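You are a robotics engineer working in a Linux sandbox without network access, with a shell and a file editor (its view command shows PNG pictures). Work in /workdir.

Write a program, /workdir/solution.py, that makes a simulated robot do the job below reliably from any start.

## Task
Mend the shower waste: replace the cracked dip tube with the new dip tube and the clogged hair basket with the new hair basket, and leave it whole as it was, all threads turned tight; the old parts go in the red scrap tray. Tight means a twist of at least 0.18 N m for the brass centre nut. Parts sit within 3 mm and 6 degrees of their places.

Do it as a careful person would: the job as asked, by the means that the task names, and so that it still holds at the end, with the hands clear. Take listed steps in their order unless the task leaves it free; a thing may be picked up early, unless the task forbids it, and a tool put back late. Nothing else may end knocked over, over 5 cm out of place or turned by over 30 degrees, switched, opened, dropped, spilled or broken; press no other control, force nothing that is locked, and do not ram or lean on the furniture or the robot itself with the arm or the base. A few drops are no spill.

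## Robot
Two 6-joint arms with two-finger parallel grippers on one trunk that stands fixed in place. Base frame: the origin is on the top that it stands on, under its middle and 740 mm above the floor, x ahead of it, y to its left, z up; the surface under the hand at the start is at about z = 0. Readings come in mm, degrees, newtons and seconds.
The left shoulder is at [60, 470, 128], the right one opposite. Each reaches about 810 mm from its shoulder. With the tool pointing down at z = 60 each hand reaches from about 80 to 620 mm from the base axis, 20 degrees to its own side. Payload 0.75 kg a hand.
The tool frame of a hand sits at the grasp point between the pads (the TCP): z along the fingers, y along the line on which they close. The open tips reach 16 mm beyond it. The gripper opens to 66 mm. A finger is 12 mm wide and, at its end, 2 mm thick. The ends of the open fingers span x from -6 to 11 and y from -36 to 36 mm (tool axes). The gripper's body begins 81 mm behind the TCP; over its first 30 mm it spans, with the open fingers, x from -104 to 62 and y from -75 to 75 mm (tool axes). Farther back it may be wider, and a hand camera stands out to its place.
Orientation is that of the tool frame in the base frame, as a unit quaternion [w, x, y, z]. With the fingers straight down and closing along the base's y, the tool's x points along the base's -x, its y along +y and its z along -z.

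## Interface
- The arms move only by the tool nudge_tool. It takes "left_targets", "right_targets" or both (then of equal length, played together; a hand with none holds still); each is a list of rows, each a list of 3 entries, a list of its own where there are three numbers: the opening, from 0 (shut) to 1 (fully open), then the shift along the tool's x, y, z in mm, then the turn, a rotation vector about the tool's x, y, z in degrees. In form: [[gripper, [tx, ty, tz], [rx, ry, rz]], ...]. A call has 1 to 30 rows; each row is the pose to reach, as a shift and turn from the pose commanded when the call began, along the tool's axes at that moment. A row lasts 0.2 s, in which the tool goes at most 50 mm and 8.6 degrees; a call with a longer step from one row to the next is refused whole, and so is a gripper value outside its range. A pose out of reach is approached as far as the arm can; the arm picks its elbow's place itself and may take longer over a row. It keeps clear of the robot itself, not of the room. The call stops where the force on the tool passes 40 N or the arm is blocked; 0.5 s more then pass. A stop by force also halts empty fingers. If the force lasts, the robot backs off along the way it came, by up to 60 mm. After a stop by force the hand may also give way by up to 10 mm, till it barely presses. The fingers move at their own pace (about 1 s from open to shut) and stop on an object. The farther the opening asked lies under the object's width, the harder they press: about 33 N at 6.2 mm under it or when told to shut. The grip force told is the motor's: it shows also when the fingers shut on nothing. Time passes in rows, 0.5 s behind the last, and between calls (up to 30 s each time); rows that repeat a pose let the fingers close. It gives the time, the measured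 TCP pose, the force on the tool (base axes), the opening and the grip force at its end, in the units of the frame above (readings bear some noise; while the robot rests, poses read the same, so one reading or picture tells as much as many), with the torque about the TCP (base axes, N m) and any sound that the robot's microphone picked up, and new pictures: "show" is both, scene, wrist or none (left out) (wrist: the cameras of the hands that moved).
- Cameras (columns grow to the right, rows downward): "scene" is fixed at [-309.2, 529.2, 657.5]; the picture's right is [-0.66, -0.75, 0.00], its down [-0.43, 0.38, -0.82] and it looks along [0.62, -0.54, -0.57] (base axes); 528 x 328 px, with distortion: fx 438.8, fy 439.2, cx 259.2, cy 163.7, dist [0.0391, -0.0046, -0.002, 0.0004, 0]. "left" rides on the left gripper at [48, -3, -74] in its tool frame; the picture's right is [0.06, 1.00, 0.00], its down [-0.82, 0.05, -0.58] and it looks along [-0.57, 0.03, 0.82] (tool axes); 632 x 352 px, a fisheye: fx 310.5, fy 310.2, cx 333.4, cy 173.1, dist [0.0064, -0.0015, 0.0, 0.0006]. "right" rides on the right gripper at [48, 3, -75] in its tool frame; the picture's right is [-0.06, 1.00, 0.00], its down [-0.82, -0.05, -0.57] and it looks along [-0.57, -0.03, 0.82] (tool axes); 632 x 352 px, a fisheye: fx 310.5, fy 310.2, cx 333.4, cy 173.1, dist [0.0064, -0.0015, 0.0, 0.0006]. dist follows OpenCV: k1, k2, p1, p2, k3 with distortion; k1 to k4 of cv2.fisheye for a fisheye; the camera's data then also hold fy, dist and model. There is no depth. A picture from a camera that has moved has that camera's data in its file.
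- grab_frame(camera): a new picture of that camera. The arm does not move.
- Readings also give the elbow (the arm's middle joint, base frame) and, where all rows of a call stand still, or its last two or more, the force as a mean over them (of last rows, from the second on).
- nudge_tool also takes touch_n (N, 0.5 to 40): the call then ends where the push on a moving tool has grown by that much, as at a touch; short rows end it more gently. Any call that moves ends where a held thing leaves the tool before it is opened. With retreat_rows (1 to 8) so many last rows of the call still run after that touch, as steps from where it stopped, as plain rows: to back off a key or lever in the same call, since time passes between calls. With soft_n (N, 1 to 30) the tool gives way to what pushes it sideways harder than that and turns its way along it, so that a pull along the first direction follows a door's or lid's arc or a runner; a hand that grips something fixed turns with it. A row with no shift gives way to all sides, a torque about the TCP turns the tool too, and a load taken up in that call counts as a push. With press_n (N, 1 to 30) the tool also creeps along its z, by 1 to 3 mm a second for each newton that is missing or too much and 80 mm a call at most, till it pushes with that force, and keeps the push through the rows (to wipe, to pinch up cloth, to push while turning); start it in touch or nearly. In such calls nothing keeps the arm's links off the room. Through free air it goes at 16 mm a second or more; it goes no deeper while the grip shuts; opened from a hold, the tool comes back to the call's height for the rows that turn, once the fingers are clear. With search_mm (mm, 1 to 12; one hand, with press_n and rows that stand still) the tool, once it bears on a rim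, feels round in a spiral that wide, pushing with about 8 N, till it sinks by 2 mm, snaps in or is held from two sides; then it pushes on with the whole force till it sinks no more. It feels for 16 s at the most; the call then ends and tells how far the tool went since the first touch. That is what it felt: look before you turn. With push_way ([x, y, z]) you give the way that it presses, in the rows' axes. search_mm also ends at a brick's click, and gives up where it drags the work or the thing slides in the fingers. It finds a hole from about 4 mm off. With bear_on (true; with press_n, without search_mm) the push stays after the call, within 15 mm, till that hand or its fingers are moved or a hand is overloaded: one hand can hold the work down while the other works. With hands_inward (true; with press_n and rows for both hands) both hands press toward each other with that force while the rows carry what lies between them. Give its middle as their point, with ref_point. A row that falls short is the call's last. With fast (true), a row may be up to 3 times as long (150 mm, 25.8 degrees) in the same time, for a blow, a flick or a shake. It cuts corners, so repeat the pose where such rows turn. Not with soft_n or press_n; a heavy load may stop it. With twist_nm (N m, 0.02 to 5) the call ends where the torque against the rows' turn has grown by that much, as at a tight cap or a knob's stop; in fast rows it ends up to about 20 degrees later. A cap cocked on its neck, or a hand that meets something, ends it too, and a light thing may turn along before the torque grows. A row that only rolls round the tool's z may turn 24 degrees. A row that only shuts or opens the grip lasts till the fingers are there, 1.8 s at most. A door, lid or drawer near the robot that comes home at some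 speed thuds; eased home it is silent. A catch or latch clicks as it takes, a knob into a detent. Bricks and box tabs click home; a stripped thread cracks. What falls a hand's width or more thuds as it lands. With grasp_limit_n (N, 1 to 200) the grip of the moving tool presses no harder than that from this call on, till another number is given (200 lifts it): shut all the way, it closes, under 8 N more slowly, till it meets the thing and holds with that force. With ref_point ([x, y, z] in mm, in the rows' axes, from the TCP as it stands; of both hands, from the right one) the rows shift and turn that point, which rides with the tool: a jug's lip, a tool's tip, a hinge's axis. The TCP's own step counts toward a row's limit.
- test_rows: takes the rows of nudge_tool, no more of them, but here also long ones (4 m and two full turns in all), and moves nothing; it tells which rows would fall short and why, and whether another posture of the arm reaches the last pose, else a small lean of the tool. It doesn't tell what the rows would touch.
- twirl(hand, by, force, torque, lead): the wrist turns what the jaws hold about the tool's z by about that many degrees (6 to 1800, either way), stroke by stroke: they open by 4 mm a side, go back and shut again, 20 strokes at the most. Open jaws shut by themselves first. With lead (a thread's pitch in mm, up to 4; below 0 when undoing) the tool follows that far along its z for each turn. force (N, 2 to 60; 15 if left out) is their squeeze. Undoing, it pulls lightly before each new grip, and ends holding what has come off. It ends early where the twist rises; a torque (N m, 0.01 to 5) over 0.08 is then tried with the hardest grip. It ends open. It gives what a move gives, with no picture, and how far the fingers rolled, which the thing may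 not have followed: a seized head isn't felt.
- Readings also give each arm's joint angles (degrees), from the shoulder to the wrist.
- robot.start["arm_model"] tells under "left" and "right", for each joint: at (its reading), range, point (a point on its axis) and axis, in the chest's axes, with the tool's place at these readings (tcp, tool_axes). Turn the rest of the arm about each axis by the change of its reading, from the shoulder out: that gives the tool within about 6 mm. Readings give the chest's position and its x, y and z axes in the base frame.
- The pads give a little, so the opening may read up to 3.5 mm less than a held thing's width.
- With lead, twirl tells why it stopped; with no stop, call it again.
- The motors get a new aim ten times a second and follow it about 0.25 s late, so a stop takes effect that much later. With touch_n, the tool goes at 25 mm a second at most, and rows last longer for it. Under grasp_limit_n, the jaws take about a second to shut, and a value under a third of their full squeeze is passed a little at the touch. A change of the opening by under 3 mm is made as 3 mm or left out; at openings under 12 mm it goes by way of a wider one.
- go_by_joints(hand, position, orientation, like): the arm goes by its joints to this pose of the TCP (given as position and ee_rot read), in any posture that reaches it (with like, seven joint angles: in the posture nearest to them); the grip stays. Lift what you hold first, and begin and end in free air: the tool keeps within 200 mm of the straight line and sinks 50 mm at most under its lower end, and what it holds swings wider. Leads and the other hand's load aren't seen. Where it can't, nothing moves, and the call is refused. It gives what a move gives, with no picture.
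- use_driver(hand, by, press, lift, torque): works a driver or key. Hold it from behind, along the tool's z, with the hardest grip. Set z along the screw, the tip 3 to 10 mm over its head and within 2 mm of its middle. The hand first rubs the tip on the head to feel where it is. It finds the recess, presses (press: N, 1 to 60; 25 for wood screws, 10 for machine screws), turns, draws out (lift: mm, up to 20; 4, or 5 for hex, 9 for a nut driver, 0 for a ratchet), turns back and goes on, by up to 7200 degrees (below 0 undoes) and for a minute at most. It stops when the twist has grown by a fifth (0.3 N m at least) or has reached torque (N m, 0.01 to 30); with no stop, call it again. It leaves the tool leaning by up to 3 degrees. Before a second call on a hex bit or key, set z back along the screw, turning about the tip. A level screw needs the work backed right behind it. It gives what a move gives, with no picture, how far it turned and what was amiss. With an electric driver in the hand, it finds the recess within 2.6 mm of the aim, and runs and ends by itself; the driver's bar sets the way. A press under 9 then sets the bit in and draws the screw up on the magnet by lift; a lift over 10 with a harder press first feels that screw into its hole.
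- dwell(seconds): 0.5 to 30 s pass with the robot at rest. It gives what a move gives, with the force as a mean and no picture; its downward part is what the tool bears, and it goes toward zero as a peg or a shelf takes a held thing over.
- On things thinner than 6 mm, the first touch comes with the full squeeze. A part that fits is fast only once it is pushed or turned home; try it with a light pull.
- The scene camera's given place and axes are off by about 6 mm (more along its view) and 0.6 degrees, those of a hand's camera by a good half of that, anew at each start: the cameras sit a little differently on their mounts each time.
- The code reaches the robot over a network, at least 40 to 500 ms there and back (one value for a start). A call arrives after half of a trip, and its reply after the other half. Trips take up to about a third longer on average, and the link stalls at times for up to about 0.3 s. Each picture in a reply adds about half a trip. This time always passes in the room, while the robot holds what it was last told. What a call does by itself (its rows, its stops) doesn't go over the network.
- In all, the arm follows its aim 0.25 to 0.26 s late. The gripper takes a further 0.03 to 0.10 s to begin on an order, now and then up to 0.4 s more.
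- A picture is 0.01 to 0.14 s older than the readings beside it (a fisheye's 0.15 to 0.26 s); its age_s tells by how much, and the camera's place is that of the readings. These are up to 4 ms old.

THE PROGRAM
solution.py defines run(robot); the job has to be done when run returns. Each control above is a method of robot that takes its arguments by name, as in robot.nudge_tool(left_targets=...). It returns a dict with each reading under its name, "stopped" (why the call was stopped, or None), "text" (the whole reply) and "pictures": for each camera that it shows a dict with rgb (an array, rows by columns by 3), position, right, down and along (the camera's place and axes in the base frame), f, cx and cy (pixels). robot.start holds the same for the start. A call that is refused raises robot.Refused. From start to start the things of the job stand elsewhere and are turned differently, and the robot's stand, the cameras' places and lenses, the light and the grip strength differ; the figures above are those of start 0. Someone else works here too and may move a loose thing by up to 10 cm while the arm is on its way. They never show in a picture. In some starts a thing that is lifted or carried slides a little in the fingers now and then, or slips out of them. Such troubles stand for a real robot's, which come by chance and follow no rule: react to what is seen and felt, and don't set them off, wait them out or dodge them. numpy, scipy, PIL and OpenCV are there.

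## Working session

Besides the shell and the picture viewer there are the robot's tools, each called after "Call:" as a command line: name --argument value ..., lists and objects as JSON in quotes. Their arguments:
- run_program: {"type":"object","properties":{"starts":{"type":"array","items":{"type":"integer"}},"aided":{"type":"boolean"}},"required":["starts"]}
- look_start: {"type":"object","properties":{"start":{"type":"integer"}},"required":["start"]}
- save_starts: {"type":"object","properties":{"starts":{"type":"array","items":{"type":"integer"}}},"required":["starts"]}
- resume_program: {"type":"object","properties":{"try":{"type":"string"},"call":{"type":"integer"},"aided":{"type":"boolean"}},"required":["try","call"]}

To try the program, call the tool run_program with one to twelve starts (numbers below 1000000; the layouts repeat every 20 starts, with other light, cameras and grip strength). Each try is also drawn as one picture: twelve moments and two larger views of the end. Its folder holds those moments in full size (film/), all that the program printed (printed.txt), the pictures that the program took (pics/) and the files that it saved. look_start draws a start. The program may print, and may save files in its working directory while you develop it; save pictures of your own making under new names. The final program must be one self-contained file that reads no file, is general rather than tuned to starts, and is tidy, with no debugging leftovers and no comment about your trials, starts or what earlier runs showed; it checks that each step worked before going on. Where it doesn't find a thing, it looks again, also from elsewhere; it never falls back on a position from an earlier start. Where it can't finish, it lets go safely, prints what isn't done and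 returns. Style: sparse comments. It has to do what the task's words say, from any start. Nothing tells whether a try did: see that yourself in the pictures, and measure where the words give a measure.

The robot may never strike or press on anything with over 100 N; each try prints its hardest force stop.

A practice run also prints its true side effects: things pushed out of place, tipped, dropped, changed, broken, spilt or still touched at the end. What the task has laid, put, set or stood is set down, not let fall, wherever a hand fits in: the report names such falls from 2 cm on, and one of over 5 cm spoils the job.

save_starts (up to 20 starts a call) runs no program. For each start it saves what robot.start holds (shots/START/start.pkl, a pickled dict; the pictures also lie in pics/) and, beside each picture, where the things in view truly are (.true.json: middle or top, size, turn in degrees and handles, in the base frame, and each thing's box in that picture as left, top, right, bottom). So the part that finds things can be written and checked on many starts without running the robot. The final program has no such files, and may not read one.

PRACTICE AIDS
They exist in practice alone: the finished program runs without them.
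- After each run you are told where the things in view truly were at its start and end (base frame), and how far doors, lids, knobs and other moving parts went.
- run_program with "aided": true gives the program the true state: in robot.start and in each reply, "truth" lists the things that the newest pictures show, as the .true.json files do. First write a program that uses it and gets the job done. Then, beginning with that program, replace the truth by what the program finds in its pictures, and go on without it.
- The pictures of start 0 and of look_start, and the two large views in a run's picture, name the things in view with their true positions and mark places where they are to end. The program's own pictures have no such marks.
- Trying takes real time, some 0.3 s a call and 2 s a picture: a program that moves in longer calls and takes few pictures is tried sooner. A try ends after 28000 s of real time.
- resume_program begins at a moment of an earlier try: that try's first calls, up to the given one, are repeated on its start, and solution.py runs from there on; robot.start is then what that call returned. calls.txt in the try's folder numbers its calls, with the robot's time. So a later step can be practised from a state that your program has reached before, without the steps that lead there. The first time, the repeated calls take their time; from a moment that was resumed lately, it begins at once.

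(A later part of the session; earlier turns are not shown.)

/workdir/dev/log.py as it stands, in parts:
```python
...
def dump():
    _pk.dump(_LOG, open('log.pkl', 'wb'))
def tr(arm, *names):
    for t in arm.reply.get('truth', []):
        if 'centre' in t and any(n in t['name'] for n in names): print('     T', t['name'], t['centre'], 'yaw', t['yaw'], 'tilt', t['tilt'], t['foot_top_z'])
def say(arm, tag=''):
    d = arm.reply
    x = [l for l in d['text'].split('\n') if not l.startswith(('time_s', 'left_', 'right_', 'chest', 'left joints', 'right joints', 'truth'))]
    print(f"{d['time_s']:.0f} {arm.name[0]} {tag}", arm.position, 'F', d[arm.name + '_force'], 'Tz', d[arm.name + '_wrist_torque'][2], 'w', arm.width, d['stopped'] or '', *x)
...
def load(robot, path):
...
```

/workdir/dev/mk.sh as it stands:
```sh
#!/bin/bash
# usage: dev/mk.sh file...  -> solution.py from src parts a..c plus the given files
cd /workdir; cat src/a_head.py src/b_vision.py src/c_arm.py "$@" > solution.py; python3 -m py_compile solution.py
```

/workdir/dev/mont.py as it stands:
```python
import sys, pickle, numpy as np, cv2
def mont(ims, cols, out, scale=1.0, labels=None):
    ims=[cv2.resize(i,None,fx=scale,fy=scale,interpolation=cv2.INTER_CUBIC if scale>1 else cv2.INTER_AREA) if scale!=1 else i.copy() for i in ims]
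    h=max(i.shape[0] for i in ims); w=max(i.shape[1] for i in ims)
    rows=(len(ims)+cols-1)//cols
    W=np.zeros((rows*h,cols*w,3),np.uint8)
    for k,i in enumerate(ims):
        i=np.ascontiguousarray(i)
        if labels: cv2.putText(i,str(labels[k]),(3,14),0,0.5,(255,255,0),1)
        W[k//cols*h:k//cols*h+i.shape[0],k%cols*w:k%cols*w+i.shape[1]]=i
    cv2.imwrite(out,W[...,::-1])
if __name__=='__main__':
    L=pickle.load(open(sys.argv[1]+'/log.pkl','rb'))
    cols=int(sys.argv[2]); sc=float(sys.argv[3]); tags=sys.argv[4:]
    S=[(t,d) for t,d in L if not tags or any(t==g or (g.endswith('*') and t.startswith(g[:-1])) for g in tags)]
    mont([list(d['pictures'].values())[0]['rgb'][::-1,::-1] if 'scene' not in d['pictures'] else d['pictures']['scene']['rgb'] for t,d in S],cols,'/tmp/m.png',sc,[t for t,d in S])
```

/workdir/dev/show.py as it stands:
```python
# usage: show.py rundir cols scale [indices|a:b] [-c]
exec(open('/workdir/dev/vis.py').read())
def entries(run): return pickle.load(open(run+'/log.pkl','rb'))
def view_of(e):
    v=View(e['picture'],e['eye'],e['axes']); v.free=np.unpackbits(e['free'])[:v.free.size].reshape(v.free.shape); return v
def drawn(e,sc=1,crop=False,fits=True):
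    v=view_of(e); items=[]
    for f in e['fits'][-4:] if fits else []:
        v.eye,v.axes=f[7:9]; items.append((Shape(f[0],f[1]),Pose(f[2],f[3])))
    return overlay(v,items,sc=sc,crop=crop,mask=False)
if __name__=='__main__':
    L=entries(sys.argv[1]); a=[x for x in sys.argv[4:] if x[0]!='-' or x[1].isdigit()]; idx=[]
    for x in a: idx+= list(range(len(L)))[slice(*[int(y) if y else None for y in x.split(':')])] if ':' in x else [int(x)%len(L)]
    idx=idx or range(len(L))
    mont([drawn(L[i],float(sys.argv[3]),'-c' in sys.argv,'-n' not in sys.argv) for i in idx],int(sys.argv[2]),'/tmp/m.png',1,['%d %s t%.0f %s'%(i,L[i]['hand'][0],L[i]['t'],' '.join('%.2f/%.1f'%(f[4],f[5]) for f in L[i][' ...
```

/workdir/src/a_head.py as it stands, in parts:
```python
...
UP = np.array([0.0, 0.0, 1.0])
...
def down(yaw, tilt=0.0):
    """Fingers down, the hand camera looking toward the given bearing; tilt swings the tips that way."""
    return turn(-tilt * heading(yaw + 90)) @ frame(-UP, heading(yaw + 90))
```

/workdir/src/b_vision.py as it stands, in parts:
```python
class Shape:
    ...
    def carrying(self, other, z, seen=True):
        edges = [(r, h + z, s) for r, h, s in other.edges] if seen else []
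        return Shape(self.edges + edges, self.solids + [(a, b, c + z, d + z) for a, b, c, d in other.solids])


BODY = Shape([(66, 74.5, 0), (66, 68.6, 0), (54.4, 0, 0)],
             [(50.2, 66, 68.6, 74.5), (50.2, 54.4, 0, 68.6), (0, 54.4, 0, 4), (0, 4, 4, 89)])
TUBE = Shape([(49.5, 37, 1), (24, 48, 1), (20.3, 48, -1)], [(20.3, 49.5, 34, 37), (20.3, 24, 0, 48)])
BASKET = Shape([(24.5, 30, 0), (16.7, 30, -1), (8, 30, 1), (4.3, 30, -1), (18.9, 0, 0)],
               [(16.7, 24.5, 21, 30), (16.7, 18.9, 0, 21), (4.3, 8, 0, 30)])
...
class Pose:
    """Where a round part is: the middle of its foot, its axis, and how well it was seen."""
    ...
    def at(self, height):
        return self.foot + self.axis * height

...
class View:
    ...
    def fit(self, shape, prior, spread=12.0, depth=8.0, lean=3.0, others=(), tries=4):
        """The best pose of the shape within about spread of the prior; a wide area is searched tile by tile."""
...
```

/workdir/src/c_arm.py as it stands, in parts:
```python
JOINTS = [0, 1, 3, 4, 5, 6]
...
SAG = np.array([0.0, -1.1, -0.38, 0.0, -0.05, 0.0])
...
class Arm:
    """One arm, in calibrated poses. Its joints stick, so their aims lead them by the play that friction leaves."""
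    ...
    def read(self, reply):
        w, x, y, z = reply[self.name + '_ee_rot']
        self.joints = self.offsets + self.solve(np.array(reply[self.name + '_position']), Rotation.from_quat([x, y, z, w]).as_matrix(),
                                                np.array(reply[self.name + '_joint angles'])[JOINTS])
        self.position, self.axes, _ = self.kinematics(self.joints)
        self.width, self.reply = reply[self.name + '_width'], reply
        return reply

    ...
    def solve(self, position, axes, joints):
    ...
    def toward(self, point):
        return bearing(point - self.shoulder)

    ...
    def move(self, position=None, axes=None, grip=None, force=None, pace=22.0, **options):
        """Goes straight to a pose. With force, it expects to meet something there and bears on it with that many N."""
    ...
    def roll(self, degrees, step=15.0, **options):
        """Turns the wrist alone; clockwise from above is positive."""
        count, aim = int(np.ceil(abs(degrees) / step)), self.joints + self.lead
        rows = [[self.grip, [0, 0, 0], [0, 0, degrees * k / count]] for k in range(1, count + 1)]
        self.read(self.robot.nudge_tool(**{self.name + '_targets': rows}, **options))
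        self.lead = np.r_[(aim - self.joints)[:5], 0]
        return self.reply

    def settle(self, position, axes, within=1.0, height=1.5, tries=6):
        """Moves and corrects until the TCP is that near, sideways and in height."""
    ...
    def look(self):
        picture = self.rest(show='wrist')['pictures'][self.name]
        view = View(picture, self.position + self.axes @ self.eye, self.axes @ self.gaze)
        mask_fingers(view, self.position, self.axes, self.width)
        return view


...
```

View /tmp/m.png

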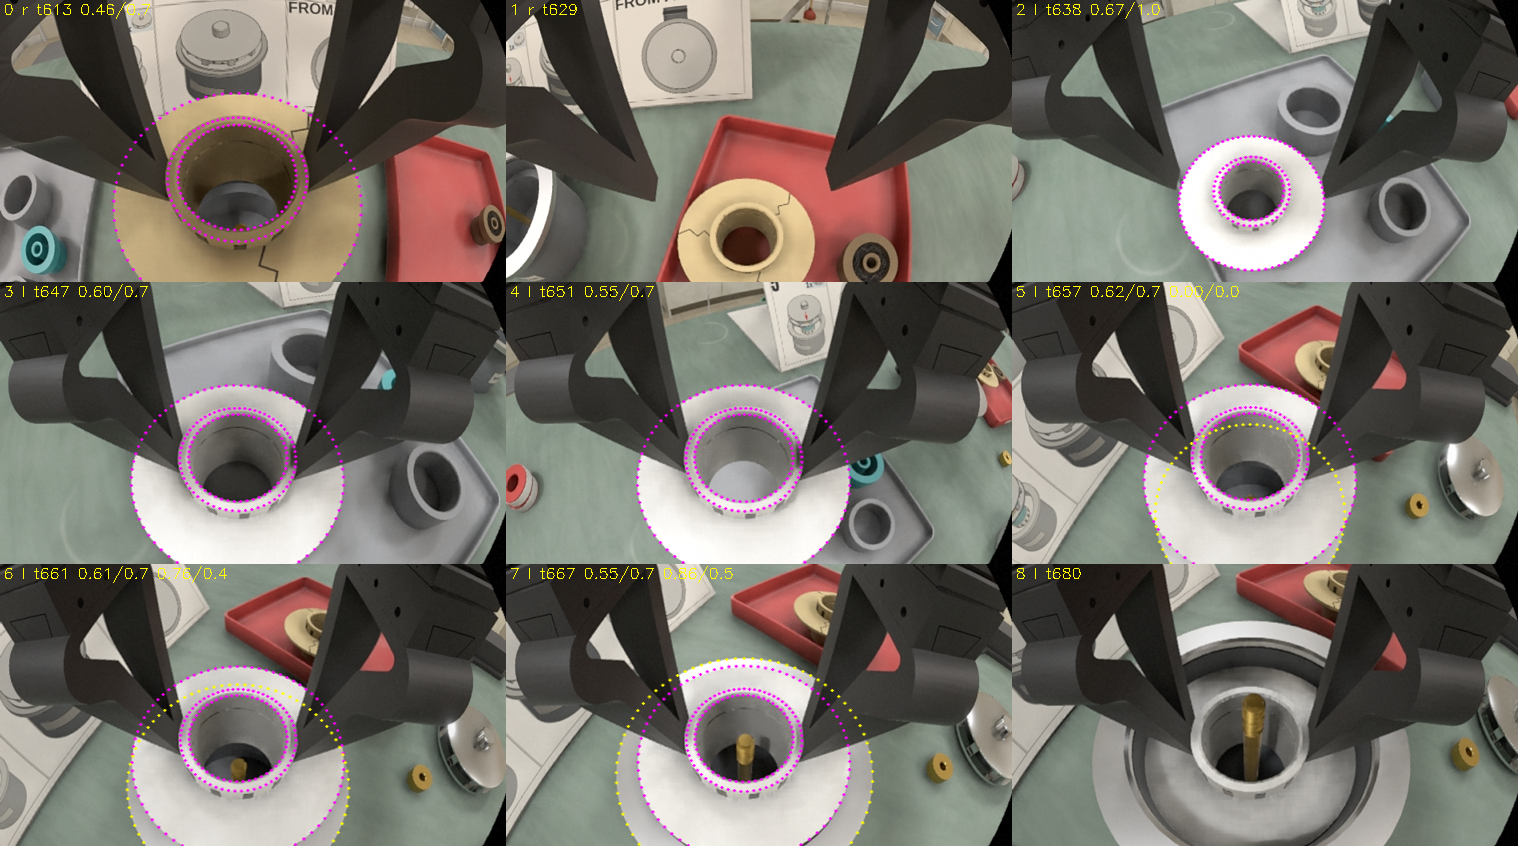

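Call:
resume_program --try "019_start0" --call 397 --aided true

```text
start 0: the program ran to its end; ended at 722 s after 26 calls; force stops 0; side effects: sw basket is still touched; picture: runs/020_start0/film.png
truly, at the start (base frame, mm): shower waste body middle [285.0, -32.0, 45.0], turned -95.0 degrees; new dip tube middle [269.0, 302.0, 28.0], turned -171.0 degrees; new hair basket middle [263.0, 166.0, 19.0], turned -88.0 degrees; chrome waste cover middle [275.0, -31.0, 90.0], turned -95.0 degrees; cracked dip tube middle [275.0, -31.0, 42.0], turned -95.0 degrees; red scrap tray top [252.0, -283.0, 4.0], turned -108.0 degrees; waste spares tray middle [275.0, 235.0, 19.0], turned -90.0 degrees; red scrap tray middle [252.0, -283.0, 14.0], turned -108.0 degrees; shower waste leaflet middle [533.0, -51.0, 133.0], turned -90.0 degrees
truly, at the end (base frame, mm): shower waste body middle [283.0, -32.0, 45.0], turned -92.0 degrees; new dip tube middle [274.0, -30.0, 42.0], turned 154.0 degrees; new hair basket middle [274.0, -33.0, 103.0], turned -114.0 degrees; brass centre nut middle [114.0, -120.0, 7.0], turned 140.0 degrees; chrome waste cover middle [30.0, -188.0, 23.0], turned -96.0 degrees; cracked dip tube middle [264.0, -242.0, 28.0], turned -96.0 degrees; clogged hair basket middle [234.0, -336.0, 19.0], turned -92.0 degrees; red scrap tray top [252.0, -283.0, 4.0], turned -108.0 degrees; shower waste leaflet middle [533.0, -51.0, 133.0], turned -90.0 degrees; red scrap tray middle [252.0, -283.0, 14.0], turned -108.0 degrees; waste spares tray middle [275.0, 235.0, 19.0], turned -90.0 degrees; tap grease tub middle [430.0, -560.0, 20.0], turned -110.0 degrees
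[281.  -33.2  -0.7] 0.5403698015581239
     T shower waste body [283.0, -32.0, 45.0] yaw -92.0 tilt 0 [0.0, 89.0]
     T new dip tube [274.0, -30.0, 42.0] yaw 154.0 tilt 0 [18.0, 66.0]
[269.5 165.5   5.1] [ 0.6 -0.6 57. ] 0.8714942003314569
     T new hair basket [263.0, 166.0, 19.0] yaw -88.0 tilt 0 [4.0, 34.0]
699 l basket [271.  163.5  42.6] F [0.6, -1.1, 5.0] Tz 0.02 w 46.5 
  held [ 1.7  0.2 37.7] [ -0.7  -0.4 -57. ] score 0.82 0.88
  held [ 1.6  0.3 37.9] [ -0.6  -0.5 -57. ] score 0.74 0.88
     T new hair basket [263.0, 167.0, 128.0] yaw -88.0 tilt 0 [113.0, 143.0]
  held [ 1.4  0.2 38. ] [ -0.2  -0.3 -57. ] score 0.70 0.87
body [282.3 -32.8  -2.3] [-0.7  1.4 57. ] 0.6109455603879064 0.6344086021505376 rel [  0.6   3.3 106.5]
     T shower waste body [283.0, -32.0, 45.0] yaw -92.0 tilt 0 [0.0, 89.0]
     T new hair basket [275.0, -29.0, 119.0] yaw -114.0 tilt 0 [104.0, 134.0]
712 l 94 [282.5 -33.7 128.9] F [0.1, 0.6, -2.6] Tz 0.04 w 46.5 
  held [ 1.9  0.2 37.8] [ -0.9  -0.2 -57. ] score 0.75 0.88
body [282.7 -33.3  -1.9] [-1.3  1.4 57. ] 0.6245417614989115 0.6387096774193548 rel [-0.8  1.1 93.2]
     T shower waste body [283.0, -32.0, 45.0] yaw -92.0 tilt 0 [0.0, 89.0]
     T new hair basket [275.0, -32.0, 106.0] yaw -114.0 tilt 1 [91.0, 121.0]
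718 l 94 [283.2 -34.2 129.8] F [-0.8, 4.4, -1.6] Tz -0.02 w 46.5 
saved s6.pkl at 717.8
foot [-0.9 -0.2 90.5] 719 l 90 [282.3 -34.7 126.4] F [1.8, -5.9, 5.8] Tz -0.02 w 46.5 
foot [-1.3 -0.3 90.1] 721 l 86 [282.  -34.6 126.1] F [2.1, -5.3, 7.8] Tz 0.01 w 46.5 
     T shower waste body [283.0, -32.0, 45.0] yaw -92.0 tilt 0 [0.0, 89.0]
     T new hair basket [274.0, -33.0, 103.0] yaw -114.0 tilt 1 [87.0, 118.0]
saved s7.pkl at 721.7
```

```bash
cd /workdir && python3 dev/show.py runs/020_start0 2 1.2 0 4 5 6
```

```text
(no output)
```

View /tmp/m.png

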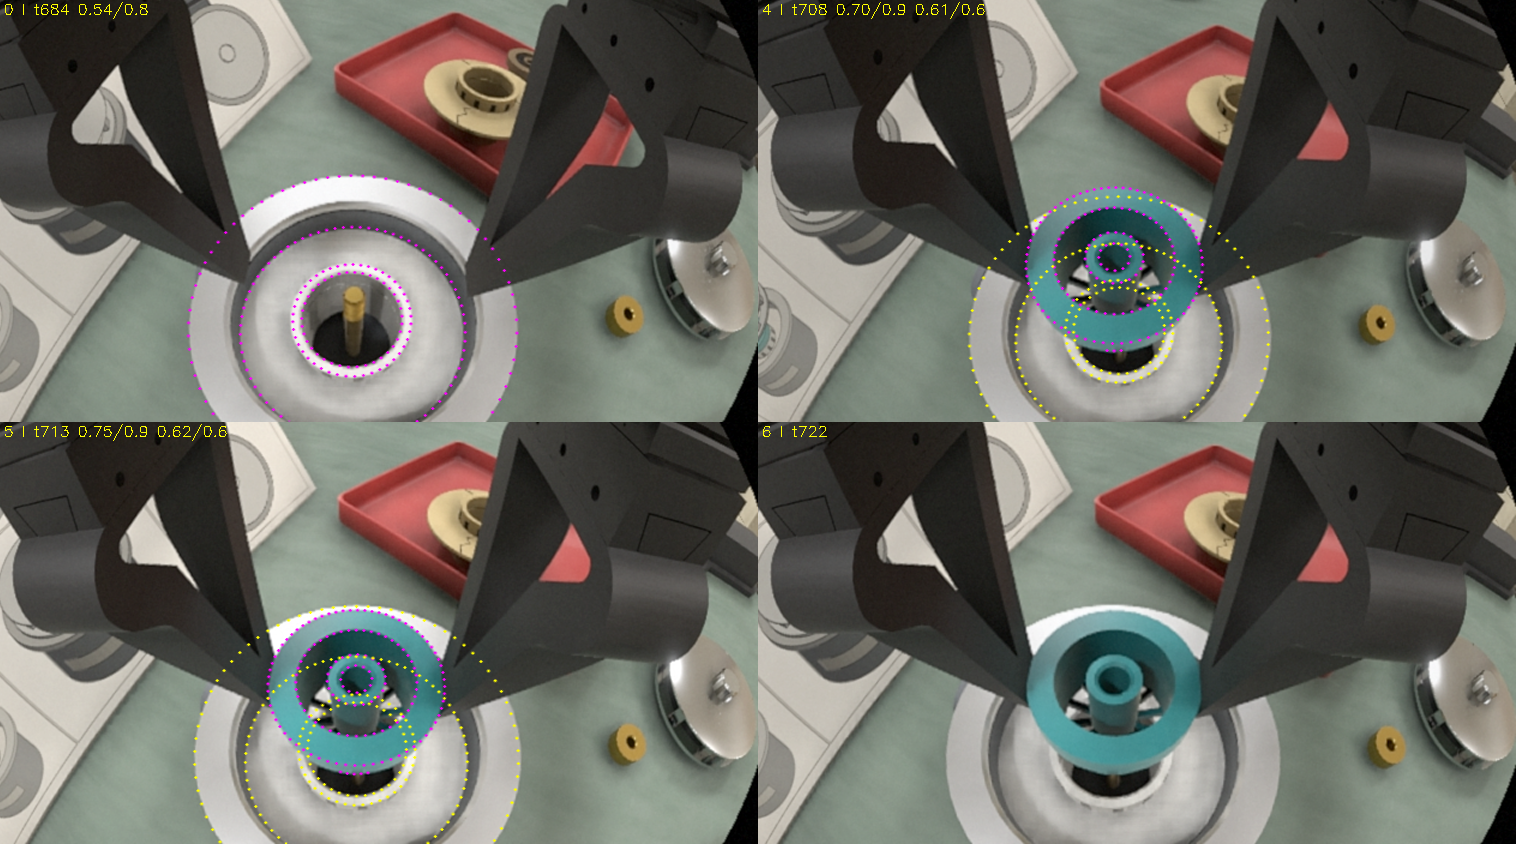

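```bash
cd /workdir && cat > dev/e18.py <<'EOF'


def run(robot):
    job = load(robot, '/workdir/runs/020_start0/s7.pkl')
    try:
        L, R = job.arms
        axes = L.axes; p0 = L.position; lead = L.lead
        for d in ([0, 0, 0], [2, 2, 0], [-3, 1, 0], [0, -1.5, 0]):
            L.settle(p0 + 4 * UP + d, axes, .7); say(L, d); L.look(); tr(L, 'new hair', 'body')
            t = L.reply['time_s']
            L.read(robot.nudge_tool(left_targets=[[0, [0, 0, 0], [0, 0, 0]]] * 3, press_n=4, search_mm=5)); say(L, 'search %.0f s' % (L.reply['time_s'] - t))
            L.lead = np.zeros(6)
            L.look(); tr(L, 'new hair', 'body')
            L.move([L.position[0], L.position[1], p0[2] + 6], axes)
    finally:
        dump()
EOF
dev/mk.sh src/d_job.py dev/log.py dev/e18.py
```

```text
(no output)
```

Call:
resume_program --try "020_start0" --call 423 --aided true

```text
start 0: the program ran to its end; ended at 855 s after 35 calls; force stops 0; side effects: sw basket is still touched; picture: runs/021_start0/film.png
truly, at the start (base frame, mm): shower waste body middle [285.0, -32.0, 45.0], turned -95.0 degrees; new dip tube middle [269.0, 302.0, 28.0], turned -171.0 degrees; new hair basket middle [263.0, 166.0, 19.0], turned -88.0 degrees; chrome waste cover middle [275.0, -31.0, 90.0], turned -95.0 degrees; cracked dip tube middle [275.0, -31.0, 42.0], turned -95.0 degrees; red scrap tray top [252.0, -283.0, 4.0], turned -108.0 degrees; waste spares tray middle [275.0, 235.0, 19.0], turned -90.0 degrees; red scrap tray middle [252.0, -283.0, 14.0], turned -108.0 degrees; shower waste leaflet middle [533.0, -51.0, 133.0], turned -90.0 degrees
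truly, at the end (base frame, mm): shower waste body middle [290.0, -27.0, 45.0], turned -89.0 degrees; new dip tube middle [280.0, -27.0, 42.0], turned 157.0 degrees; new hair basket middle [279.0, -26.0, 88.0], turned -112.0 degrees; brass centre nut middle [114.0, -120.0, 7.0], turned 140.0 degrees; chrome waste cover middle [30.0, -188.0, 23.0], turned -96.0 degrees; cracked dip tube middle [264.0, -242.0, 28.0], turned -96.0 degrees; clogged hair basket middle [234.0, -336.0, 19.0], turned -92.0 degrees; red scrap tray top [252.0, -283.0, 4.0], turned -108.0 degrees; shower waste leaflet middle [533.0, -51.0, 133.0], turned -90.0 degrees; red scrap tray middle [252.0, -283.0, 14.0], turned -108.0 degrees; waste spares tray middle [275.0, 235.0, 19.0], turned -90.0 degrees; tap grease tub middle [430.0, -560.0, 20.0], turned -110.0 degrees
723 l [0, 0, 0] [281.9 -35.2 122.8] F [-3.1, 6.1, -4.0] Tz 0.04 w 46.3 
     T shower waste body [283.0, -32.0, 45.0] yaw -92.0 tilt 0 [0.0, 89.0]
     T new hair basket [274.0, -32.0, 98.0] yaw -112.0 tilt 2 [82.0, 114.0]
749 l search 25 s [283.7 -38.2  84.7] F [-2.1, 2.9, 11.1] Tz -0.05 w 46.3  the left tool went since the first touch: [1.6, -2.2, -2.5]
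     T shower waste body [285.0, -36.0, 45.0] yaw -91.0 tilt 0 [0.0, 89.0]
     T new hair basket [276.0, -36.0, 60.0] yaw -112.0 tilt 0 [45.0, 75.0]
761 l [2, 2, 0] [282.8 -33.  121.8] F [2.4, -12.3, 2.4] Tz -0.01 w 46.3 
     T shower waste body [285.0, -31.0, 45.0] yaw -91.0 tilt 0 [0.0, 89.0]
     T new hair basket [275.0, -30.0, 97.0] yaw -112.0 tilt 1 [81.0, 113.0]
782 l search 20 s [286.6 -34.1  84.4] F [2.8, -6.4, 9.8] Tz 0.07 w 46.3  the left tool went since the first touch: [3.2, -1.1, -0.5]
     T shower waste body [288.0, -31.0, 45.0] yaw -91.0 tilt 0 [0.0, 89.0]
     T new hair basket [279.0, -32.0, 60.0] yaw -112.0 tilt 0 [45.0, 75.0]
793 l [-3, 1, 0] [283.1 -32.2 123.4] F [1.5, 12.1, -0.7] Tz -0.03 w 46.3 
     T shower waste body [286.0, -29.0, 45.0] yaw -91.0 tilt 0 [0.0, 89.0]
     T new hair basket [275.0, -30.0, 99.0] yaw -111.0 tilt 1 [83.0, 115.0]
819 l search 25 s [266.6 -35.5  84.3] F [2.6, 5.5, 0.5] Tz 0.0 w 46.3  the left tool went since the first touch: [-6.2, 3.2, -0.2]
     T shower waste body [269.0, -34.0, 45.0] yaw -91.0 tilt 0 [0.0, 89.0]
     T new hair basket [258.0, -33.0, 60.0] yaw -111.0 tilt 1 [45.0, 76.0]
830 l [0, -1.5, 0] [288.6 -33.9 125.3] F [0.3, -2.7, 3.0] Tz 0.03 w 46.3 
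     T shower waste body [291.0, -32.0, 45.0] yaw -90.0 tilt 0 [0.0, 89.0]
     T new hair basket [281.0, -32.0, 101.0] yaw -111.0 tilt 1 [85.0, 116.0]
852 l search 21 s [288.1 -30.1  83.9] F [0.3, 4.4, 6.7] Tz -0.04 w 46.3  the left tool went since the first touch: [-0.9, 4.0, -0.5]
     T shower waste body [291.0, -27.0, 45.0] yaw -89.0 tilt 0 [0.0, 89.0]
     T new hair basket [280.0, -28.0, 60.0] yaw -111.0 tilt 0 [45.0, 76.0]
```

```bash
cd /workdir && cat > dev/e19.py <<'EOF'


def run(robot):
    job = load(robot, '/workdir/runs/020_start0/s6.pkl')
    try:
        L, R = job.arms
        axes = L.axes; w = Pose([281.2, -33, -0.3]); hf = np.array([1.6, .2, 37.9]); ha = -UP
        T = BODY.carrying(TUBE, 18, False)
        def see():
            v = L.look(); p = v.fit(BASKET, Pose(L.position + L.axes @ hf, L.axes @ ha), 3, 2, 3)
            b = v.fit(T, w, 6, 1, .3, [(BASKET, p)])
            return p, b
        for d in ([0, 0], [1, 0], [-1, 0], [0, 1], [0, -1], [2, 0], [-2, 0], [0, 2], [0, -2], [3, 0], [0, 3], [-3, 0], [0, -3]):
            d = axes @ np.r_[d, 0]
            L.move([L.position[0], L.position[1], 133], axes)
            L.settle(w.at(93) + d - axes @ hf, axes, .5, 1.2)
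            p, b = see(); w = Pose(b.foot); hf = (p.foot - L.position) @ L.axes; ha = p.axis @ L.axes
            print('hover', (p.foot - w.foot) @ axes, 'w', w.foot, 'hf', hf, end=' | ')
            L.move(L.position - UP * ((p.foot - w.foot)[2] - 84), axes)
            p, b = see(); print('down', (p.foot - b.foot) @ axes, L.reply['left_force'][2], end=' | ')
            if (p.foot - b.foot)[2] > 86:
                L.roll(15); L.roll(-30); L.roll(15); p, b = see(); print('twisted', (p.foot - b.foot) @ axes, end='')
            print()
    finally:
        dump()
EOF
dev/mk.sh src/d_job.py dev/log.py dev/e19.py; grep -n "717.8" runs/020_start0/calls.txt
```

```text
420:420 717.8 s nudge_tool
```

Call:
resume_program --try "020_start0" --call 420 --aided true

```text
start 0: the program ran to its end; ended at 922 s after 152 calls; force stops 0; side effects: sw basket is still touched; picture: runs/022_start0/film.png
truly, at the start (base frame, mm): shower waste body middle [285.0, -32.0, 45.0], turned -95.0 degrees; new dip tube middle [269.0, 302.0, 28.0], turned -171.0 degrees; new hair basket middle [263.0, 166.0, 19.0], turned -88.0 degrees; chrome waste cover middle [275.0, -31.0, 90.0], turned -95.0 degrees; cracked dip tube middle [275.0, -31.0, 42.0], turned -95.0 degrees; red scrap tray top [252.0, -283.0, 4.0], turned -108.0 degrees; waste spares tray middle [275.0, 235.0, 19.0], turned -90.0 degrees; red scrap tray middle [252.0, -283.0, 14.0], turned -108.0 degrees; shower waste leaflet middle [533.0, -51.0, 133.0], turned -90.0 degrees
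truly, at the end (base frame, mm): shower waste body middle [283.0, -31.0, 45.0], turned -92.0 degrees; new dip tube middle [273.0, -30.0, 42.0], turned 153.0 degrees; new hair basket middle [271.0, -34.0, 105.0], turned -111.0 degrees; brass centre nut middle [114.0, -120.0, 7.0], turned 140.0 degrees; chrome waste cover middle [30.0, -188.0, 23.0], turned -96.0 degrees; cracked dip tube middle [264.0, -242.0, 28.0], turned -96.0 degrees; clogged hair basket middle [234.0, -336.0, 19.0], turned -92.0 degrees; red scrap tray top [252.0, -283.0, 4.0], turned -108.0 degrees; red scrap tray middle [252.0, -283.0, 14.0], turned -108.0 degrees; shower waste leaflet middle [533.0, -51.0, 133.0], turned -90.0 degrees; waste spares tray middle [275.0, 235.0, 19.0], turned -90.0 degrees; tap grease tub middle [430.0, -560.0, 20.0], turned -110.0 degrees
hover [ -1.5  -0.3 -92.6] w [281.2 -32.7  -0.5] hf [ 2.9  0.  38.8] | down [ -2.6  -0.8 -88.8] 11.7 | twisted [ -0.7  -0.8 -80.3]
hover [ -0.1  -0.3 -92.8] w [280.9 -32.5  -0.6] hf [ 3.7  0.  38.7] | down [  0.3  -0.3 -83.7] 1.7 | 
hover [ -1.2   0.2 -92.4] w [281.  -32.5  -0.7] hf [ 3.7  0.  38.7] | down [ -1.5  -0.5 -88. ] 0.9 | twisted [ -1.8   0.3 -88.5]
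hover [ -2.    1.  -91.6] w [281.1 -32.5  -0.7] hf [ 3.7  0.  38.7] | down [ -0.2  -0.1 -80.5] -0.4 | 
hover [ -1.6  -1.1 -94.7] w [281.  -32.2  -0.6] hf [ 3.8  0.  38.7] | down [ -0.7  -1.1 -82.6] 1.9 | 
hover [ -0.1  -0.9 -92.9] w [281.3 -32.4  -0.3] hf [ 3.8  0.  38.6] | down [ -2.8  -1.7 -89.3] 4.2 | twisted [ -2.3  -0.3 -89.2]
hover [ -5.   -1.4 -96.6] w [280.9 -32.3  -0.4] hf [ 3.8 -0.1 38.5] | down [ -5.   -1.8 -89.9] 5.8 | twisted [ -6.1  -1.5 -90.1]
hover [ -1.3   1.8 -92.6] w [281.  -32.3  -0.5] hf [ 3.9 -0.  38.6] | down [ -1.9   0.6 -88.8] 2.8 | twisted [ -1.2   1.7 -90. ]
hover [ -1.2  -2.2 -93.2] w [281.2 -32.4  -0.5] hf [ 4.   0.1 38.6] | down [ -1.1  -1.2 -85.8] 0.8 | 
hover [  0.9  -0.6 -93.4] w [281.2 -32.4  -0.6] hf [ 4.  -0.  38.6] | down [  0.5  -0.8 -83. ] 1.7 | 
hover [ -2.5   3.4 -93.6] w [280.9 -31.9  -0.5] hf [ 3.8  0.  38.6] | down [ -4.9   3.5 -90.1] 5.1 | twisted [ -5.    2.6 -90.1]
hover [ -6.   -0.7 -93. ] w [280.8 -31.7  -0.5] hf [ 3.8 -0.  38.5] | down [ -6.7  -0.9 -90.1] 4.2 | twisted [ -6.2  -2.3 -90.6]
hover [ -2.1  -4.4 -95.7] w [280.8 -31.8  -0.4] hf [ 3.8 -0.2 38.4] | down [ -3.   -4.2 -90. ] 3.5 | twisted [ -1.8  -3.6 -91.3]
```

```bash
cd /workdir && cat runs/022_start0/printed.txt | cut -c1-220
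```

```text
hover [ -1.5  -0.3 -92.6] w [281.2 -32.7  -0.5] hf [ 2.9  0.  38.8] | down [ -2.6  -0.8 -88.8] 11.7 | twisted [ -0.7  -0.8 -80.3]
hover [ -0.1  -0.3 -92.8] w [280.9 -32.5  -0.6] hf [ 3.7  0.  38.7] | down [  0.3  -0.3 -83.7] 1.7 | 
hover [ -1.2   0.2 -92.4] w [281.  -32.5  -0.7] hf [ 3.7  0.  38.7] | down [ -1.5  -0.5 -88. ] 0.9 | twisted [ -1.8   0.3 -88.5]
hover [ -2.    1.  -91.6] w [281.1 -32.5  -0.7] hf [ 3.7  0.  38.7] | down [ -0.2  -0.1 -80.5] -0.4 | 
hover [ -1.6  -1.1 -94.7] w [281.  -32.2  -0.6] hf [ 3.8  0.  38.7] | down [ -0.7  -1.1 -82.6] 1.9 | 
hover [ -0.1  -0.9 -92.9] w [281.3 -32.4  -0.3] hf [ 3.8  0.  38.6] | down [ -2.8  -1.7 -89.3] 4.2 | twisted [ -2.3  -0.3 -89.2]
hover [ -5.   -1.4 -96.6] w [280.9 -32.3  -0.4] hf [ 3.8 -0.1 38.5] | down [ -5.   -1.8 -89.9] 5.8 | twisted [ -6.1  -1.5 -90.1]
hover [ -1.3   1.8 -92.6] w [281.  -32.3  -0.5] hf [ 3.9 -0.  38.6] | down [ -1.9   0.6 -88.8] 2.8 | twisted [ -1.2   1.7 -90. ]
hover [ -1.2  -2.2 -93.2] w [281.2 -32.4  -0.5] hf [ 4.   0.1 38.6] | down [ -1.1  -1.2 -85.8] 0.8 | 
hover [  0.9  -0.6 -93.4] w [281.2 -32.4  -0.6] hf [ 4.  -0.  38.6] | down [  0.5  -0.8 -83. ] 1.7 | 
hover [ -2.5   3.4 -93.6] w [280.9 -31.9  -0.5] hf [ 3.8  0.  38.6] | down [ -4.9   3.5 -90.1] 5.1 | twisted [ -5.    2.6 -90.1]
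hover [ -6.   -0.7 -93. ] w [280.8 -31.7  -0.5] hf [ 3.8 -0.  38.5] | down [ -6.7  -0.9 -90.1] 4.2 | twisted [ -6.2  -2.3 -90.6]
hover [ -2.1  -4.4 -95.7] w [280.8 -31.8  -0.4] hf [ 3.8 -0.2 38.4] | down [ -3.   -4.2 -90. ] 3.5 | twisted [ -1.8  -3.6 -91.3]
```

```bash
cd /workdir && cat >> dev/log.py <<'EOF'
_MOVES = []
_send = Arm.send
def _sent(self, aims, **k):
    q0 = self.joints
    r = _send(self, aims, **k)
    _MOVES.append((self.name, r['time_s'], q0, self.solve(*aims[-1], self.joints - self.offsets) + self.offsets, self.joints, self.position))
    return r
Arm.send = _sent
_dump = dump
def dump():
    _dump(); _pk.dump(_MOVES, open('moves.pkl', 'wb'))
EOF
cat > dev/e20.py <<'EOF'


def run(robot):
    job = load(robot, '/workdir/runs/020_start0/s6.pkl')
    try:
        L, R = job.arms
        np.set_printoptions(precision=2, suppress=True, linewidth=200)
        L.move(L.position + 50 * UP)
        for xy in ([283, -34], [200, 100]):
            p = np.r_[xy, 0.]; axes = down(L.toward(p))
            for rep in range(3):
                L.move(p + 185 * UP, axes)
                for z in (170, 162, 156, 152, 148, 144, 140):
                    L.move(p + z * UP, axes)
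                    m = _MOVES[-1]
                    print(z, (L.position - p - z * UP) @ axes, 'dq', m[4] - m[2], 'lead', m[3] - m[4] - SAG)
                print()
    finally:
        dump()
EOF
dev/mk.sh src/d_job.py dev/log.py dev/e20.py
```

```text
(no output)
```

Call:
resume_program --try "020_start0" --call 420

```text
start 0: the program ran to its end; ended at 791 s after 49 calls; force stops 0; side effects: sw basket is still touched; picture: runs/023_start0/film.png
truly, at the start (base frame, mm): shower waste body middle [285.0, -32.0, 45.0], turned -95.0 degrees; new dip tube middle [269.0, 302.0, 28.0], turned -171.0 degrees; new hair basket middle [263.0, 166.0, 19.0], turned -88.0 degrees; chrome waste cover middle [275.0, -31.0, 90.0], turned -95.0 degrees; cracked dip tube middle [275.0, -31.0, 42.0], turned -95.0 degrees; red scrap tray top [252.0, -283.0, 4.0], turned -108.0 degrees; waste spares tray middle [275.0, 235.0, 19.0], turned -90.0 degrees; red scrap tray middle [252.0, -283.0, 14.0], turned -108.0 degrees; shower waste leaflet middle [533.0, -51.0, 133.0], turned -90.0 degrees
truly, at the end (base frame, mm): shower waste body middle [283.0, -32.0, 45.0], turned -92.0 degrees; new dip tube middle [274.0, -30.0, 42.0], turned 154.0 degrees; new hair basket middle [191.0, 104.0, 115.0], turned -117.0 degrees; brass centre nut middle [114.0, -120.0, 7.0], turned 140.0 degrees; chrome waste cover middle [30.0, -188.0, 23.0], turned -96.0 degrees; cracked dip tube middle [264.0, -242.0, 28.0], turned -96.0 degrees; clogged hair basket middle [234.0, -336.0, 19.0], turned -92.0 degrees; red scrap tray top [252.0, -283.0, 4.0], turned -108.0 degrees; waste spares tray middle [275.0, 235.0, 19.0], turned -90.0 degrees; red scrap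 tray middle [252.0, -283.0, 14.0], turned -108.0 degrees; shower waste leaflet middle [533.0, -51.0, 133.0], turned -90.0 degrees; tap grease tub middle [430.0, -560.0, 20.0], turned -110.0 degrees
2  0.83 -0.45 -0.01  0.09  0.29]
144 [ 1.52 -0.92 -1.24] dq [ 0.03 -0.66  1.28  0.18 -0.99  0.5 ] lead [-0.01 -0.22 -0.39  0.01  0.04 -0.2 ]
140 [ 1.51  0.29 -1.01] dq [-0.08  0.07  0.69 -0.13 -0.54 -0.08] lead [-0.13  1.1   0.16 -0.06 -0.4  -0.42]

170 [ 0.83 -0.39 -3.92] dq [ 0.3   0.24  2.54 -0.04 -3.02  0.55] lead [0.07 1.42 0.08 0.05 0.14 0.01]
162 [ 0.82 -0.88  1.96] dq [ 0.07  0.99  1.37  0.01 -1.53 -0.04] lead [-0.25  0.69 -0.09  0.14  0.21 -0.25]
156 [ 0.68 -0.59  2.01] dq [ 0.    0.57  0.42 -0.09 -0.5   0.14] lead [-0.3   0.35  0.36  0.23 -0.38 -0.39]
152 [-0.11  0.9   1.67] dq [-0.29  0.04  0.66  0.14 -1.09 -0.22] lead [-0.01 -0.8   0.27  0.09 -0.01 -0.16]
148 [-0.44  0.91 -0.46] dq [-0.03 -0.07  0.46  0.05 -0.71 -0.18] lead [ 0.31 -0.57  0.38 -0.   -0.03  0.02]
144 [-0.65  0.22  2.14] dq [ 0.07  0.39  0.77  0.06 -1.06 -0.07] lead [ 0.24  0.48  0.16 -0.23  0.31  0.39]
140 [ 0.92 -0.6   2.7 ] dq [ 0.23  0.12  0.74 -0.22 -0.56  0.3 ] lead [ 0.02  0.54 -0.04 -0.    0.15  0.09]

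170 [-0.25  0.18 -0.65] dq [-0.17  0.45  2.05  0.11 -2.73 -0.26] lead [-0.17  0.65  0.48  0.2  -0.21  0.1 ]
162 [-0.5  -0.17  0.24] dq [-0.09  0.48  1.08  0.29 -1.34  0.31] lead [-0.08  0.43  0.6  -0.09 -0.33  0.07]
156 [-0.43 -0.76  0.95] dq [ 0.12  0.17  1.07 -0.07 -1.34  0.07] lead [ 0.02  0.39  0.4  -0.22 -0.09 -0.28]
152 [-0.42 -0.52 -0.55] dq [-0.03  0.1   0.36 -0.01 -0.46 -0.18] lead [-0.11  0.28  0.61 -0.21 -0.36 -0.13]
148 [0.56 0.43 2.96] dq [-0.13  0.13  1.29 -0.01 -1.43 -0.25] lead [-0.04  0.57 -0.12 -0.2   0.35  0.19]
144 [0.11 0.49 1.96] dq [ 0.06  0.1   0.45 -0.14 -0.74  0.11] lead [ 0.2   0.64 -0.23 -0.06  0.37  0.31]
140 [1.81 0.39 3.21] dq [-0.02  0.26  0.68  0.07 -0.43  0.14] lead [ 0.22  0.56 -0.17 -0.04  0.08  0.17]

170 [-0.9  -0.92 -1.49] dq [-0.12  0.13  1.55  0.26 -2.71 -0.08] lead [-0.3   0.75  0.5   0.14 -0.02 -0.29]
162 [-0.61  0.11  1.56] dq [-0.18  0.63  1.3   0.06 -1.43 -0.23] lead [-0.12  0.38  0.41  0.08 -0.06 -0.06]
156 [0.12 0.63 0.35] dq [-0.09 -0.06  1.02  0.02 -1.12 -0.06] lead [ 0.05  0.11  0.26 -0.01 -0.04  0.3 ]
152 [-0.02  0.06  1.49] dq [ 0.05  0.56  0.25  0.07 -0.3   0.14] lead [ 0.22  0.26  0.58 -0.19 -0.47  0.16]
148 [0.27 0.1  2.14] dq [ 0.02 -0.28  1.29 -0.05 -1.68  0.13] lead [ 0.2  -0.56 -0.15 -0.17  0.49  0.03]
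144 [ 0.19  0.61 -0.43] dq [ 0.02  0.16  0.06 -0.2  -0.09 -0.09] lead [ 0.18  0.72 -0.06  0.03 -0.04 -0.18]
140 [ 1.66 -1.11  1.03] dq [ 0.33  0.23  0.76 -0.16 -0.6  -0.02] lead [-0.15  0.68  0.11  0.38 -0.26 -0.16]
```

```bash
cd /workdir && cat $(ls -d runs/* | tail -1)/printed.txt | cut -c1-220 | head -24
```

```text
170 [-0.06  0.24 -0.79] dq [ 0.15 -3.08  8.87 -0.46 -5.07 -0.11] lead [ 0.05 -0.55 -0.11  0.16  0.2  -0.18]
162 [-0.04  0.21 -2.21] dq [-0.   -1.28  3.74  0.02 -2.47  0.08] lead [-0.16 -0.81  0.67  0.34 -0.31 -0.27]
156 [ 0.79 -0.1  -0.87] dq [-0.01 -0.3   2.01  0.13 -1.11 -0.35] lead [-0.2  -1.3   1.32  0.21 -1.08  0.08]
152 [ 0.19 -0.71  2.05] dq [-0.06 -1.03  3.28  0.35 -2.59  0.33] lead [-0.14 -0.69 -0.38 -0.14  0.36  0.05]
148 [ 0.61 -0.75  1.27] dq [ 0.01 -0.21  1.01 -0.03 -0.64  0.03] lead [-0.12 -0.85  0.06 -0.31 -0.09 -0.28]
144 [ 0.18 -0.62  2.16] dq [ 0.03 -0.46  1.8  -0.13 -1.54 -0.46] lead [-0.16 -0.69 -0.41 -0.18  0.42  0.18]
140 [1.67 1.13 1.72] dq [-0.09 -0.19  1.04 -0.26 -0.41  0.15] lead [-0.1  -0.76 -0.2   0.08 -0.17  0.34]

170 [ 0.58 -0.46 -1.1 ] dq [ 0.04 -3.77  9.79  0.27 -5.79  0.05] lead [-0.01 -0.71  0.26  0.07 -0.22 -0.04]
162 [ 0.01 -0.42 -0.13] dq [-0.07 -1.26  4.18  0.19 -2.89 -0.04] lead [-0.06 -1.01  0.63 -0.19 -0.34 -0.2 ]
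156 [ 0.32 -0.1  -0.54] dq [ 0.01 -1.29  3.53 -0.12 -2.44 -0.28] lead [ 0.03 -0.51 -0.22 -0.2   0.21  0.08]
152 [ 0.73 -0.16 -0.35] dq [ 0.   -0.61  1.95  0.01 -1.34  0.04] lead [ 0.11 -0.33 -0.59 -0.21  0.4   0.34]
148 [1.03 0.74 3.21] dq [ 0.02 -0.18  1.8  -0.31 -1.27  0.42] lead [ 0.15  1.26 -0.95  0.11  0.58 -0.08]
144 [-0.8  -1.04 -0.34] dq [ 0.08  0.5  -0.84  0.29  0.15 -0.13] lead [ 0.07  0.46  0.58  0.02 -0.6  -0.25]
140 [ 0.08 -0.45  0.15] dq [-0.02 -0.97  2.67 -0.12 -1.89  0.01] lead [-0.16 -0.59 -0.2  -0.07  0.3  -0.26]

170 [ 1.51 -0.94  3.25] dq [ 0.2  -3.31  9.97  0.16 -5.46  0.43] lead [ 0.05 -0.55 -0.92  0.1   0.22 -0.16]
162 [-0.83 -1.1  -4.73] dq [ 0.01 -0.38  0.72  0.01 -1.17  0.04] lead [-0.26 -1.68  2.82  0.07 -1.56 -0.5 ]
156 [-0.25  1.19  1.05] dq [-0.24 -2.02  6.14  0.02 -4.12 -0.7 ] lead [-0.01 -0.47 -0.61  0.02  0.66  0.2 ]
152 [0.57 0.66 1.87] dq [ 0.04 -0.43  1.74  0.04 -1.06  0.08] lead [ 0.24 -0.18 -0.77 -0.11  0.55  0.41]
148 [1.36 0.01 2.51] dq [ 0.12 -0.12  1.12 -0.16 -0.62  0.12] lead [ 0.12  0.83 -0.45 -0.01  0.09  0.29]
144 [ 1.52 -0.92 -1.24] dq [ 0.03 -0.66  1.28  0.18 -0.99  0.5 ] lead [-0.01 -0.22 -0.39  0.01  0.04 -0.2 ]
140 [ 1.51  0.29 -1.01] dq [-0.08  0.07  0.69 -0.13 -0.54 -0.08] lead [-0.13  1.1   0.16 -0.06 -0.4  -0.42]
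```

```bash
cd /workdir && python3 - <<'EOF'
exec(open('dev/vis.py').read())
class Rb: pass
for s in (0,3):
    r=Rb(); r.start=pickle.load(open(f'shots/{s}/start.pkl','rb'))
    d=r.start
    print({k:v for k,v in d.items() if k.startswith('left')})
    a=Arm(r,'left'); print(a.joints, np.array(d['left_joint angles'])[JOINTS])
print(d['arm_model']['left'])
p=d['pictures']['left']; print({k:v for k,v in p.items() if k!='rgb'})
EOF
ls runs/00*; sed -n 1,40p dev/base.py
```

```text
{'left_position': [311.0, 167.0, 235.7], 'left_ee_rot': [-0.005, 0.002, 1.0, 0.007], 'left_force': [0.2, 0.3, 0.2], 'left_wrist_torque': [0.0, 0.0, 0.04], 'left_width': 66.0, 'left_gripper_force': 0.0, 'left_joint angles': [50.4, 7.4, 0.0, 79.3, 0.0, 94.4, 50.1], 'left_elbow': [122.0, 395.0, 418.0]}
[50.36  7.37 79.3  -0.04 94.34 50.09] [50.4  7.4 79.3  0.  94.4 50.1]
{'left_position': [316.5, 272.9, 280.0], 'left_ee_rot': [-0.005, 0.001, 1.0, 0.003], 'left_force': [0.2, 0.2, -0.1], 'left_wrist_torque': [0.0, -0.03, 0.01], 'left_width': 66.1, 'left_gripper_force': 0.1, 'left_joint angles': [37.5, -5.6, 0.0, 86.5, 0.1, 99.8, 37.3], 'left_elbow': [84.0, 451.8, 432.1]}
[37.48 -5.64 86.56  0.1  99.78 37.34] [37.5 -5.6 86.5  0.1 99.8 37.3]
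{'at': [37.49, -5.59, 0.01, 86.49, 0.14, 99.83, 37.34], 'range': [[-175.0, 175.0], [-104.0, 70.0], [0.0, 0.0], [2.0, 178.0], [-175.0, 175.0], [-105.0, 126.0], [-175.0, 175.0]], 'point': [[60.0, 470.0, -48.0], [60.0, 470.0, 0.0], [60.0, 470.0, 0.0], [83.9, 451.7, 304.4], [240.5, 331.5, 336.0], [318.9, 271.4, 351.8], [317.7, 272.0, 247.1]], 'axis': [[0.0, 0.0, -1.0], [0.6087, 0.7934, 0.0], [0.0, 0.0, 0.0], [0.6087, 0.7934, 0.0], [-0.7835, 0.601, -0.158], [0.609, 0.7932, -0.0024], [0.0116, -0.0058, 0.9999]], 'slides': [False, False, False, False, False, False, False], 'tcp': [316.6, 272.6, 152.1], 'tool_axes': [[-0.9999, 0.0022, 0.0108], [0.0023, 1.0, 0.0058], [-0.0108, 0.0058, -0.9999]]}
{'position': array([269.7, 269.1, 354.9]), 'right': array([-0.06,  1.  ,  0.01]), 'down': array([0.82, 0.04, 0.57]), 'along': array([ 0.57,  0.04, -0.82]), 'f': 310.5, 'cx': 333.4, 'cy': 173.1, 'fy': 310.2, 'dist': array([ 0.01, -0.  ,  0.  ,  0.  ]), 'model': 'fisheye', 'age_s': 0.217}
runs/002_start0:
calls.txt
film
film.png
log.pkl
pics
printed.txt
solution.py

runs/003_start0:
calls.txt
film
film.png
log.pkl
pics
printed.txt
solution.py

runs/004_start0:
calls.txt
film
film.png
log.pkl
pics
printed.txt
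solution.py

runs/005_start0:
calls.txt
film
film.png
log.pkl
pics
printed.txt
solution.py

runs/006_start0:
calls.txt
film
film.png
log.pkl
pics
printed.txt
solution.py

runs/007_start0:
calls.txt
film
film.png
log.pkl
pics
printed.txt
solution.py

runs/008_start0:
calls.txt
film
film.png
log.pkl
pics
printed.txt
solution.py

runs/009_start0:
calls.txt
film
film.png
pics
printed.txt
rec.pkl
solution.py

runs/009_start7:
calls.txt
film
film.png
pics
printed.txt
rec.pkl
solution.py
import numpy as np, cv2, pickle, time
from scipy.spatial.transform import Rotation as Rot
np.set_printoptions(precision=2, suppress=True, linewidth=160)
DOWN = np.diag([-1., 1., -1.])
def rz(d): return Rot.from_euler('z', d, degrees=True).as_matrix()
def ry(d): return Rot.from_euler('y', d, degrees=True).as_matrix()
def rx(d): return Rot.from_euler('x', d, degrees=True).as_matrix()
LOG = []
class Arm:
    def __init__(s, robot, name):
        s.r, s.n, s.grip = robot, name, 1.0
        s.take(robot.start)
    def take(s, d):
        s.d = d
        s.p = np.array(d[s.n + '_position'], float)
        q = d[s.n + '_ee_rot']
        s.R = Rot.from_quat([q[1], q[2], q[3], q[0]]).as_matrix()
        s.w = d[s.n + '_width']
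        s.F = np.array(d[s.n + '_force'])
        return d
    def rows(s, rows, **kw):
        return s.take(s.r.nudge_tool(**{s.n + '_targets': rows}, **kw))
    def move(s, p=None, R=None, grip=None, step=30., hold=0, **kw):
        if grip is not None: s.grip = grip
        dp = s.R.T @ (np.array(p, float) - s.p) if p is not None else np.zeros(3)
        rv = Rot.from_matrix(s.R.T @ R).as_rotvec(degrees=True) if R is not None else np.zeros(3)
        n = int(max(1, np.ceil(np.linalg.norm(dp) / step), np.ceil(np.linalg.norm(rv) / 7)))
        rows = [[s.grip, (dp * k / n).tolist(), (rv * k / n).tolist()] for k in range(1, n + 1)]
        d = s.rows(rows + rows[-1:] * hold, **kw)
        s.say('move', p)
        return d
    def say(s, tag, p=None):
        print(f"{s.d['time_s']:6.1f} {s.n} {tag} want", None if p is None else np.array(p, float), 'at', s.p, 'rv', Rot.from_matrix(s.R @ DOWN.T).as_rotvec(degrees=True), 'F', s.F, 'T', s.d[s.n + '_wrist_torque'], 'w', s.w, s.d[s.n + '_gripper_force'], s.d['stopped'])
    def snap(s, tag, cam=None):
        d = s.r.grab_frame(camera=cam or s.n)
        LOG.append((tag, d))
        pickle.dump(LOG, open('log.pkl', 'wb'))
        return d
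def truth(d, name):
    for t in d['truth']:
```

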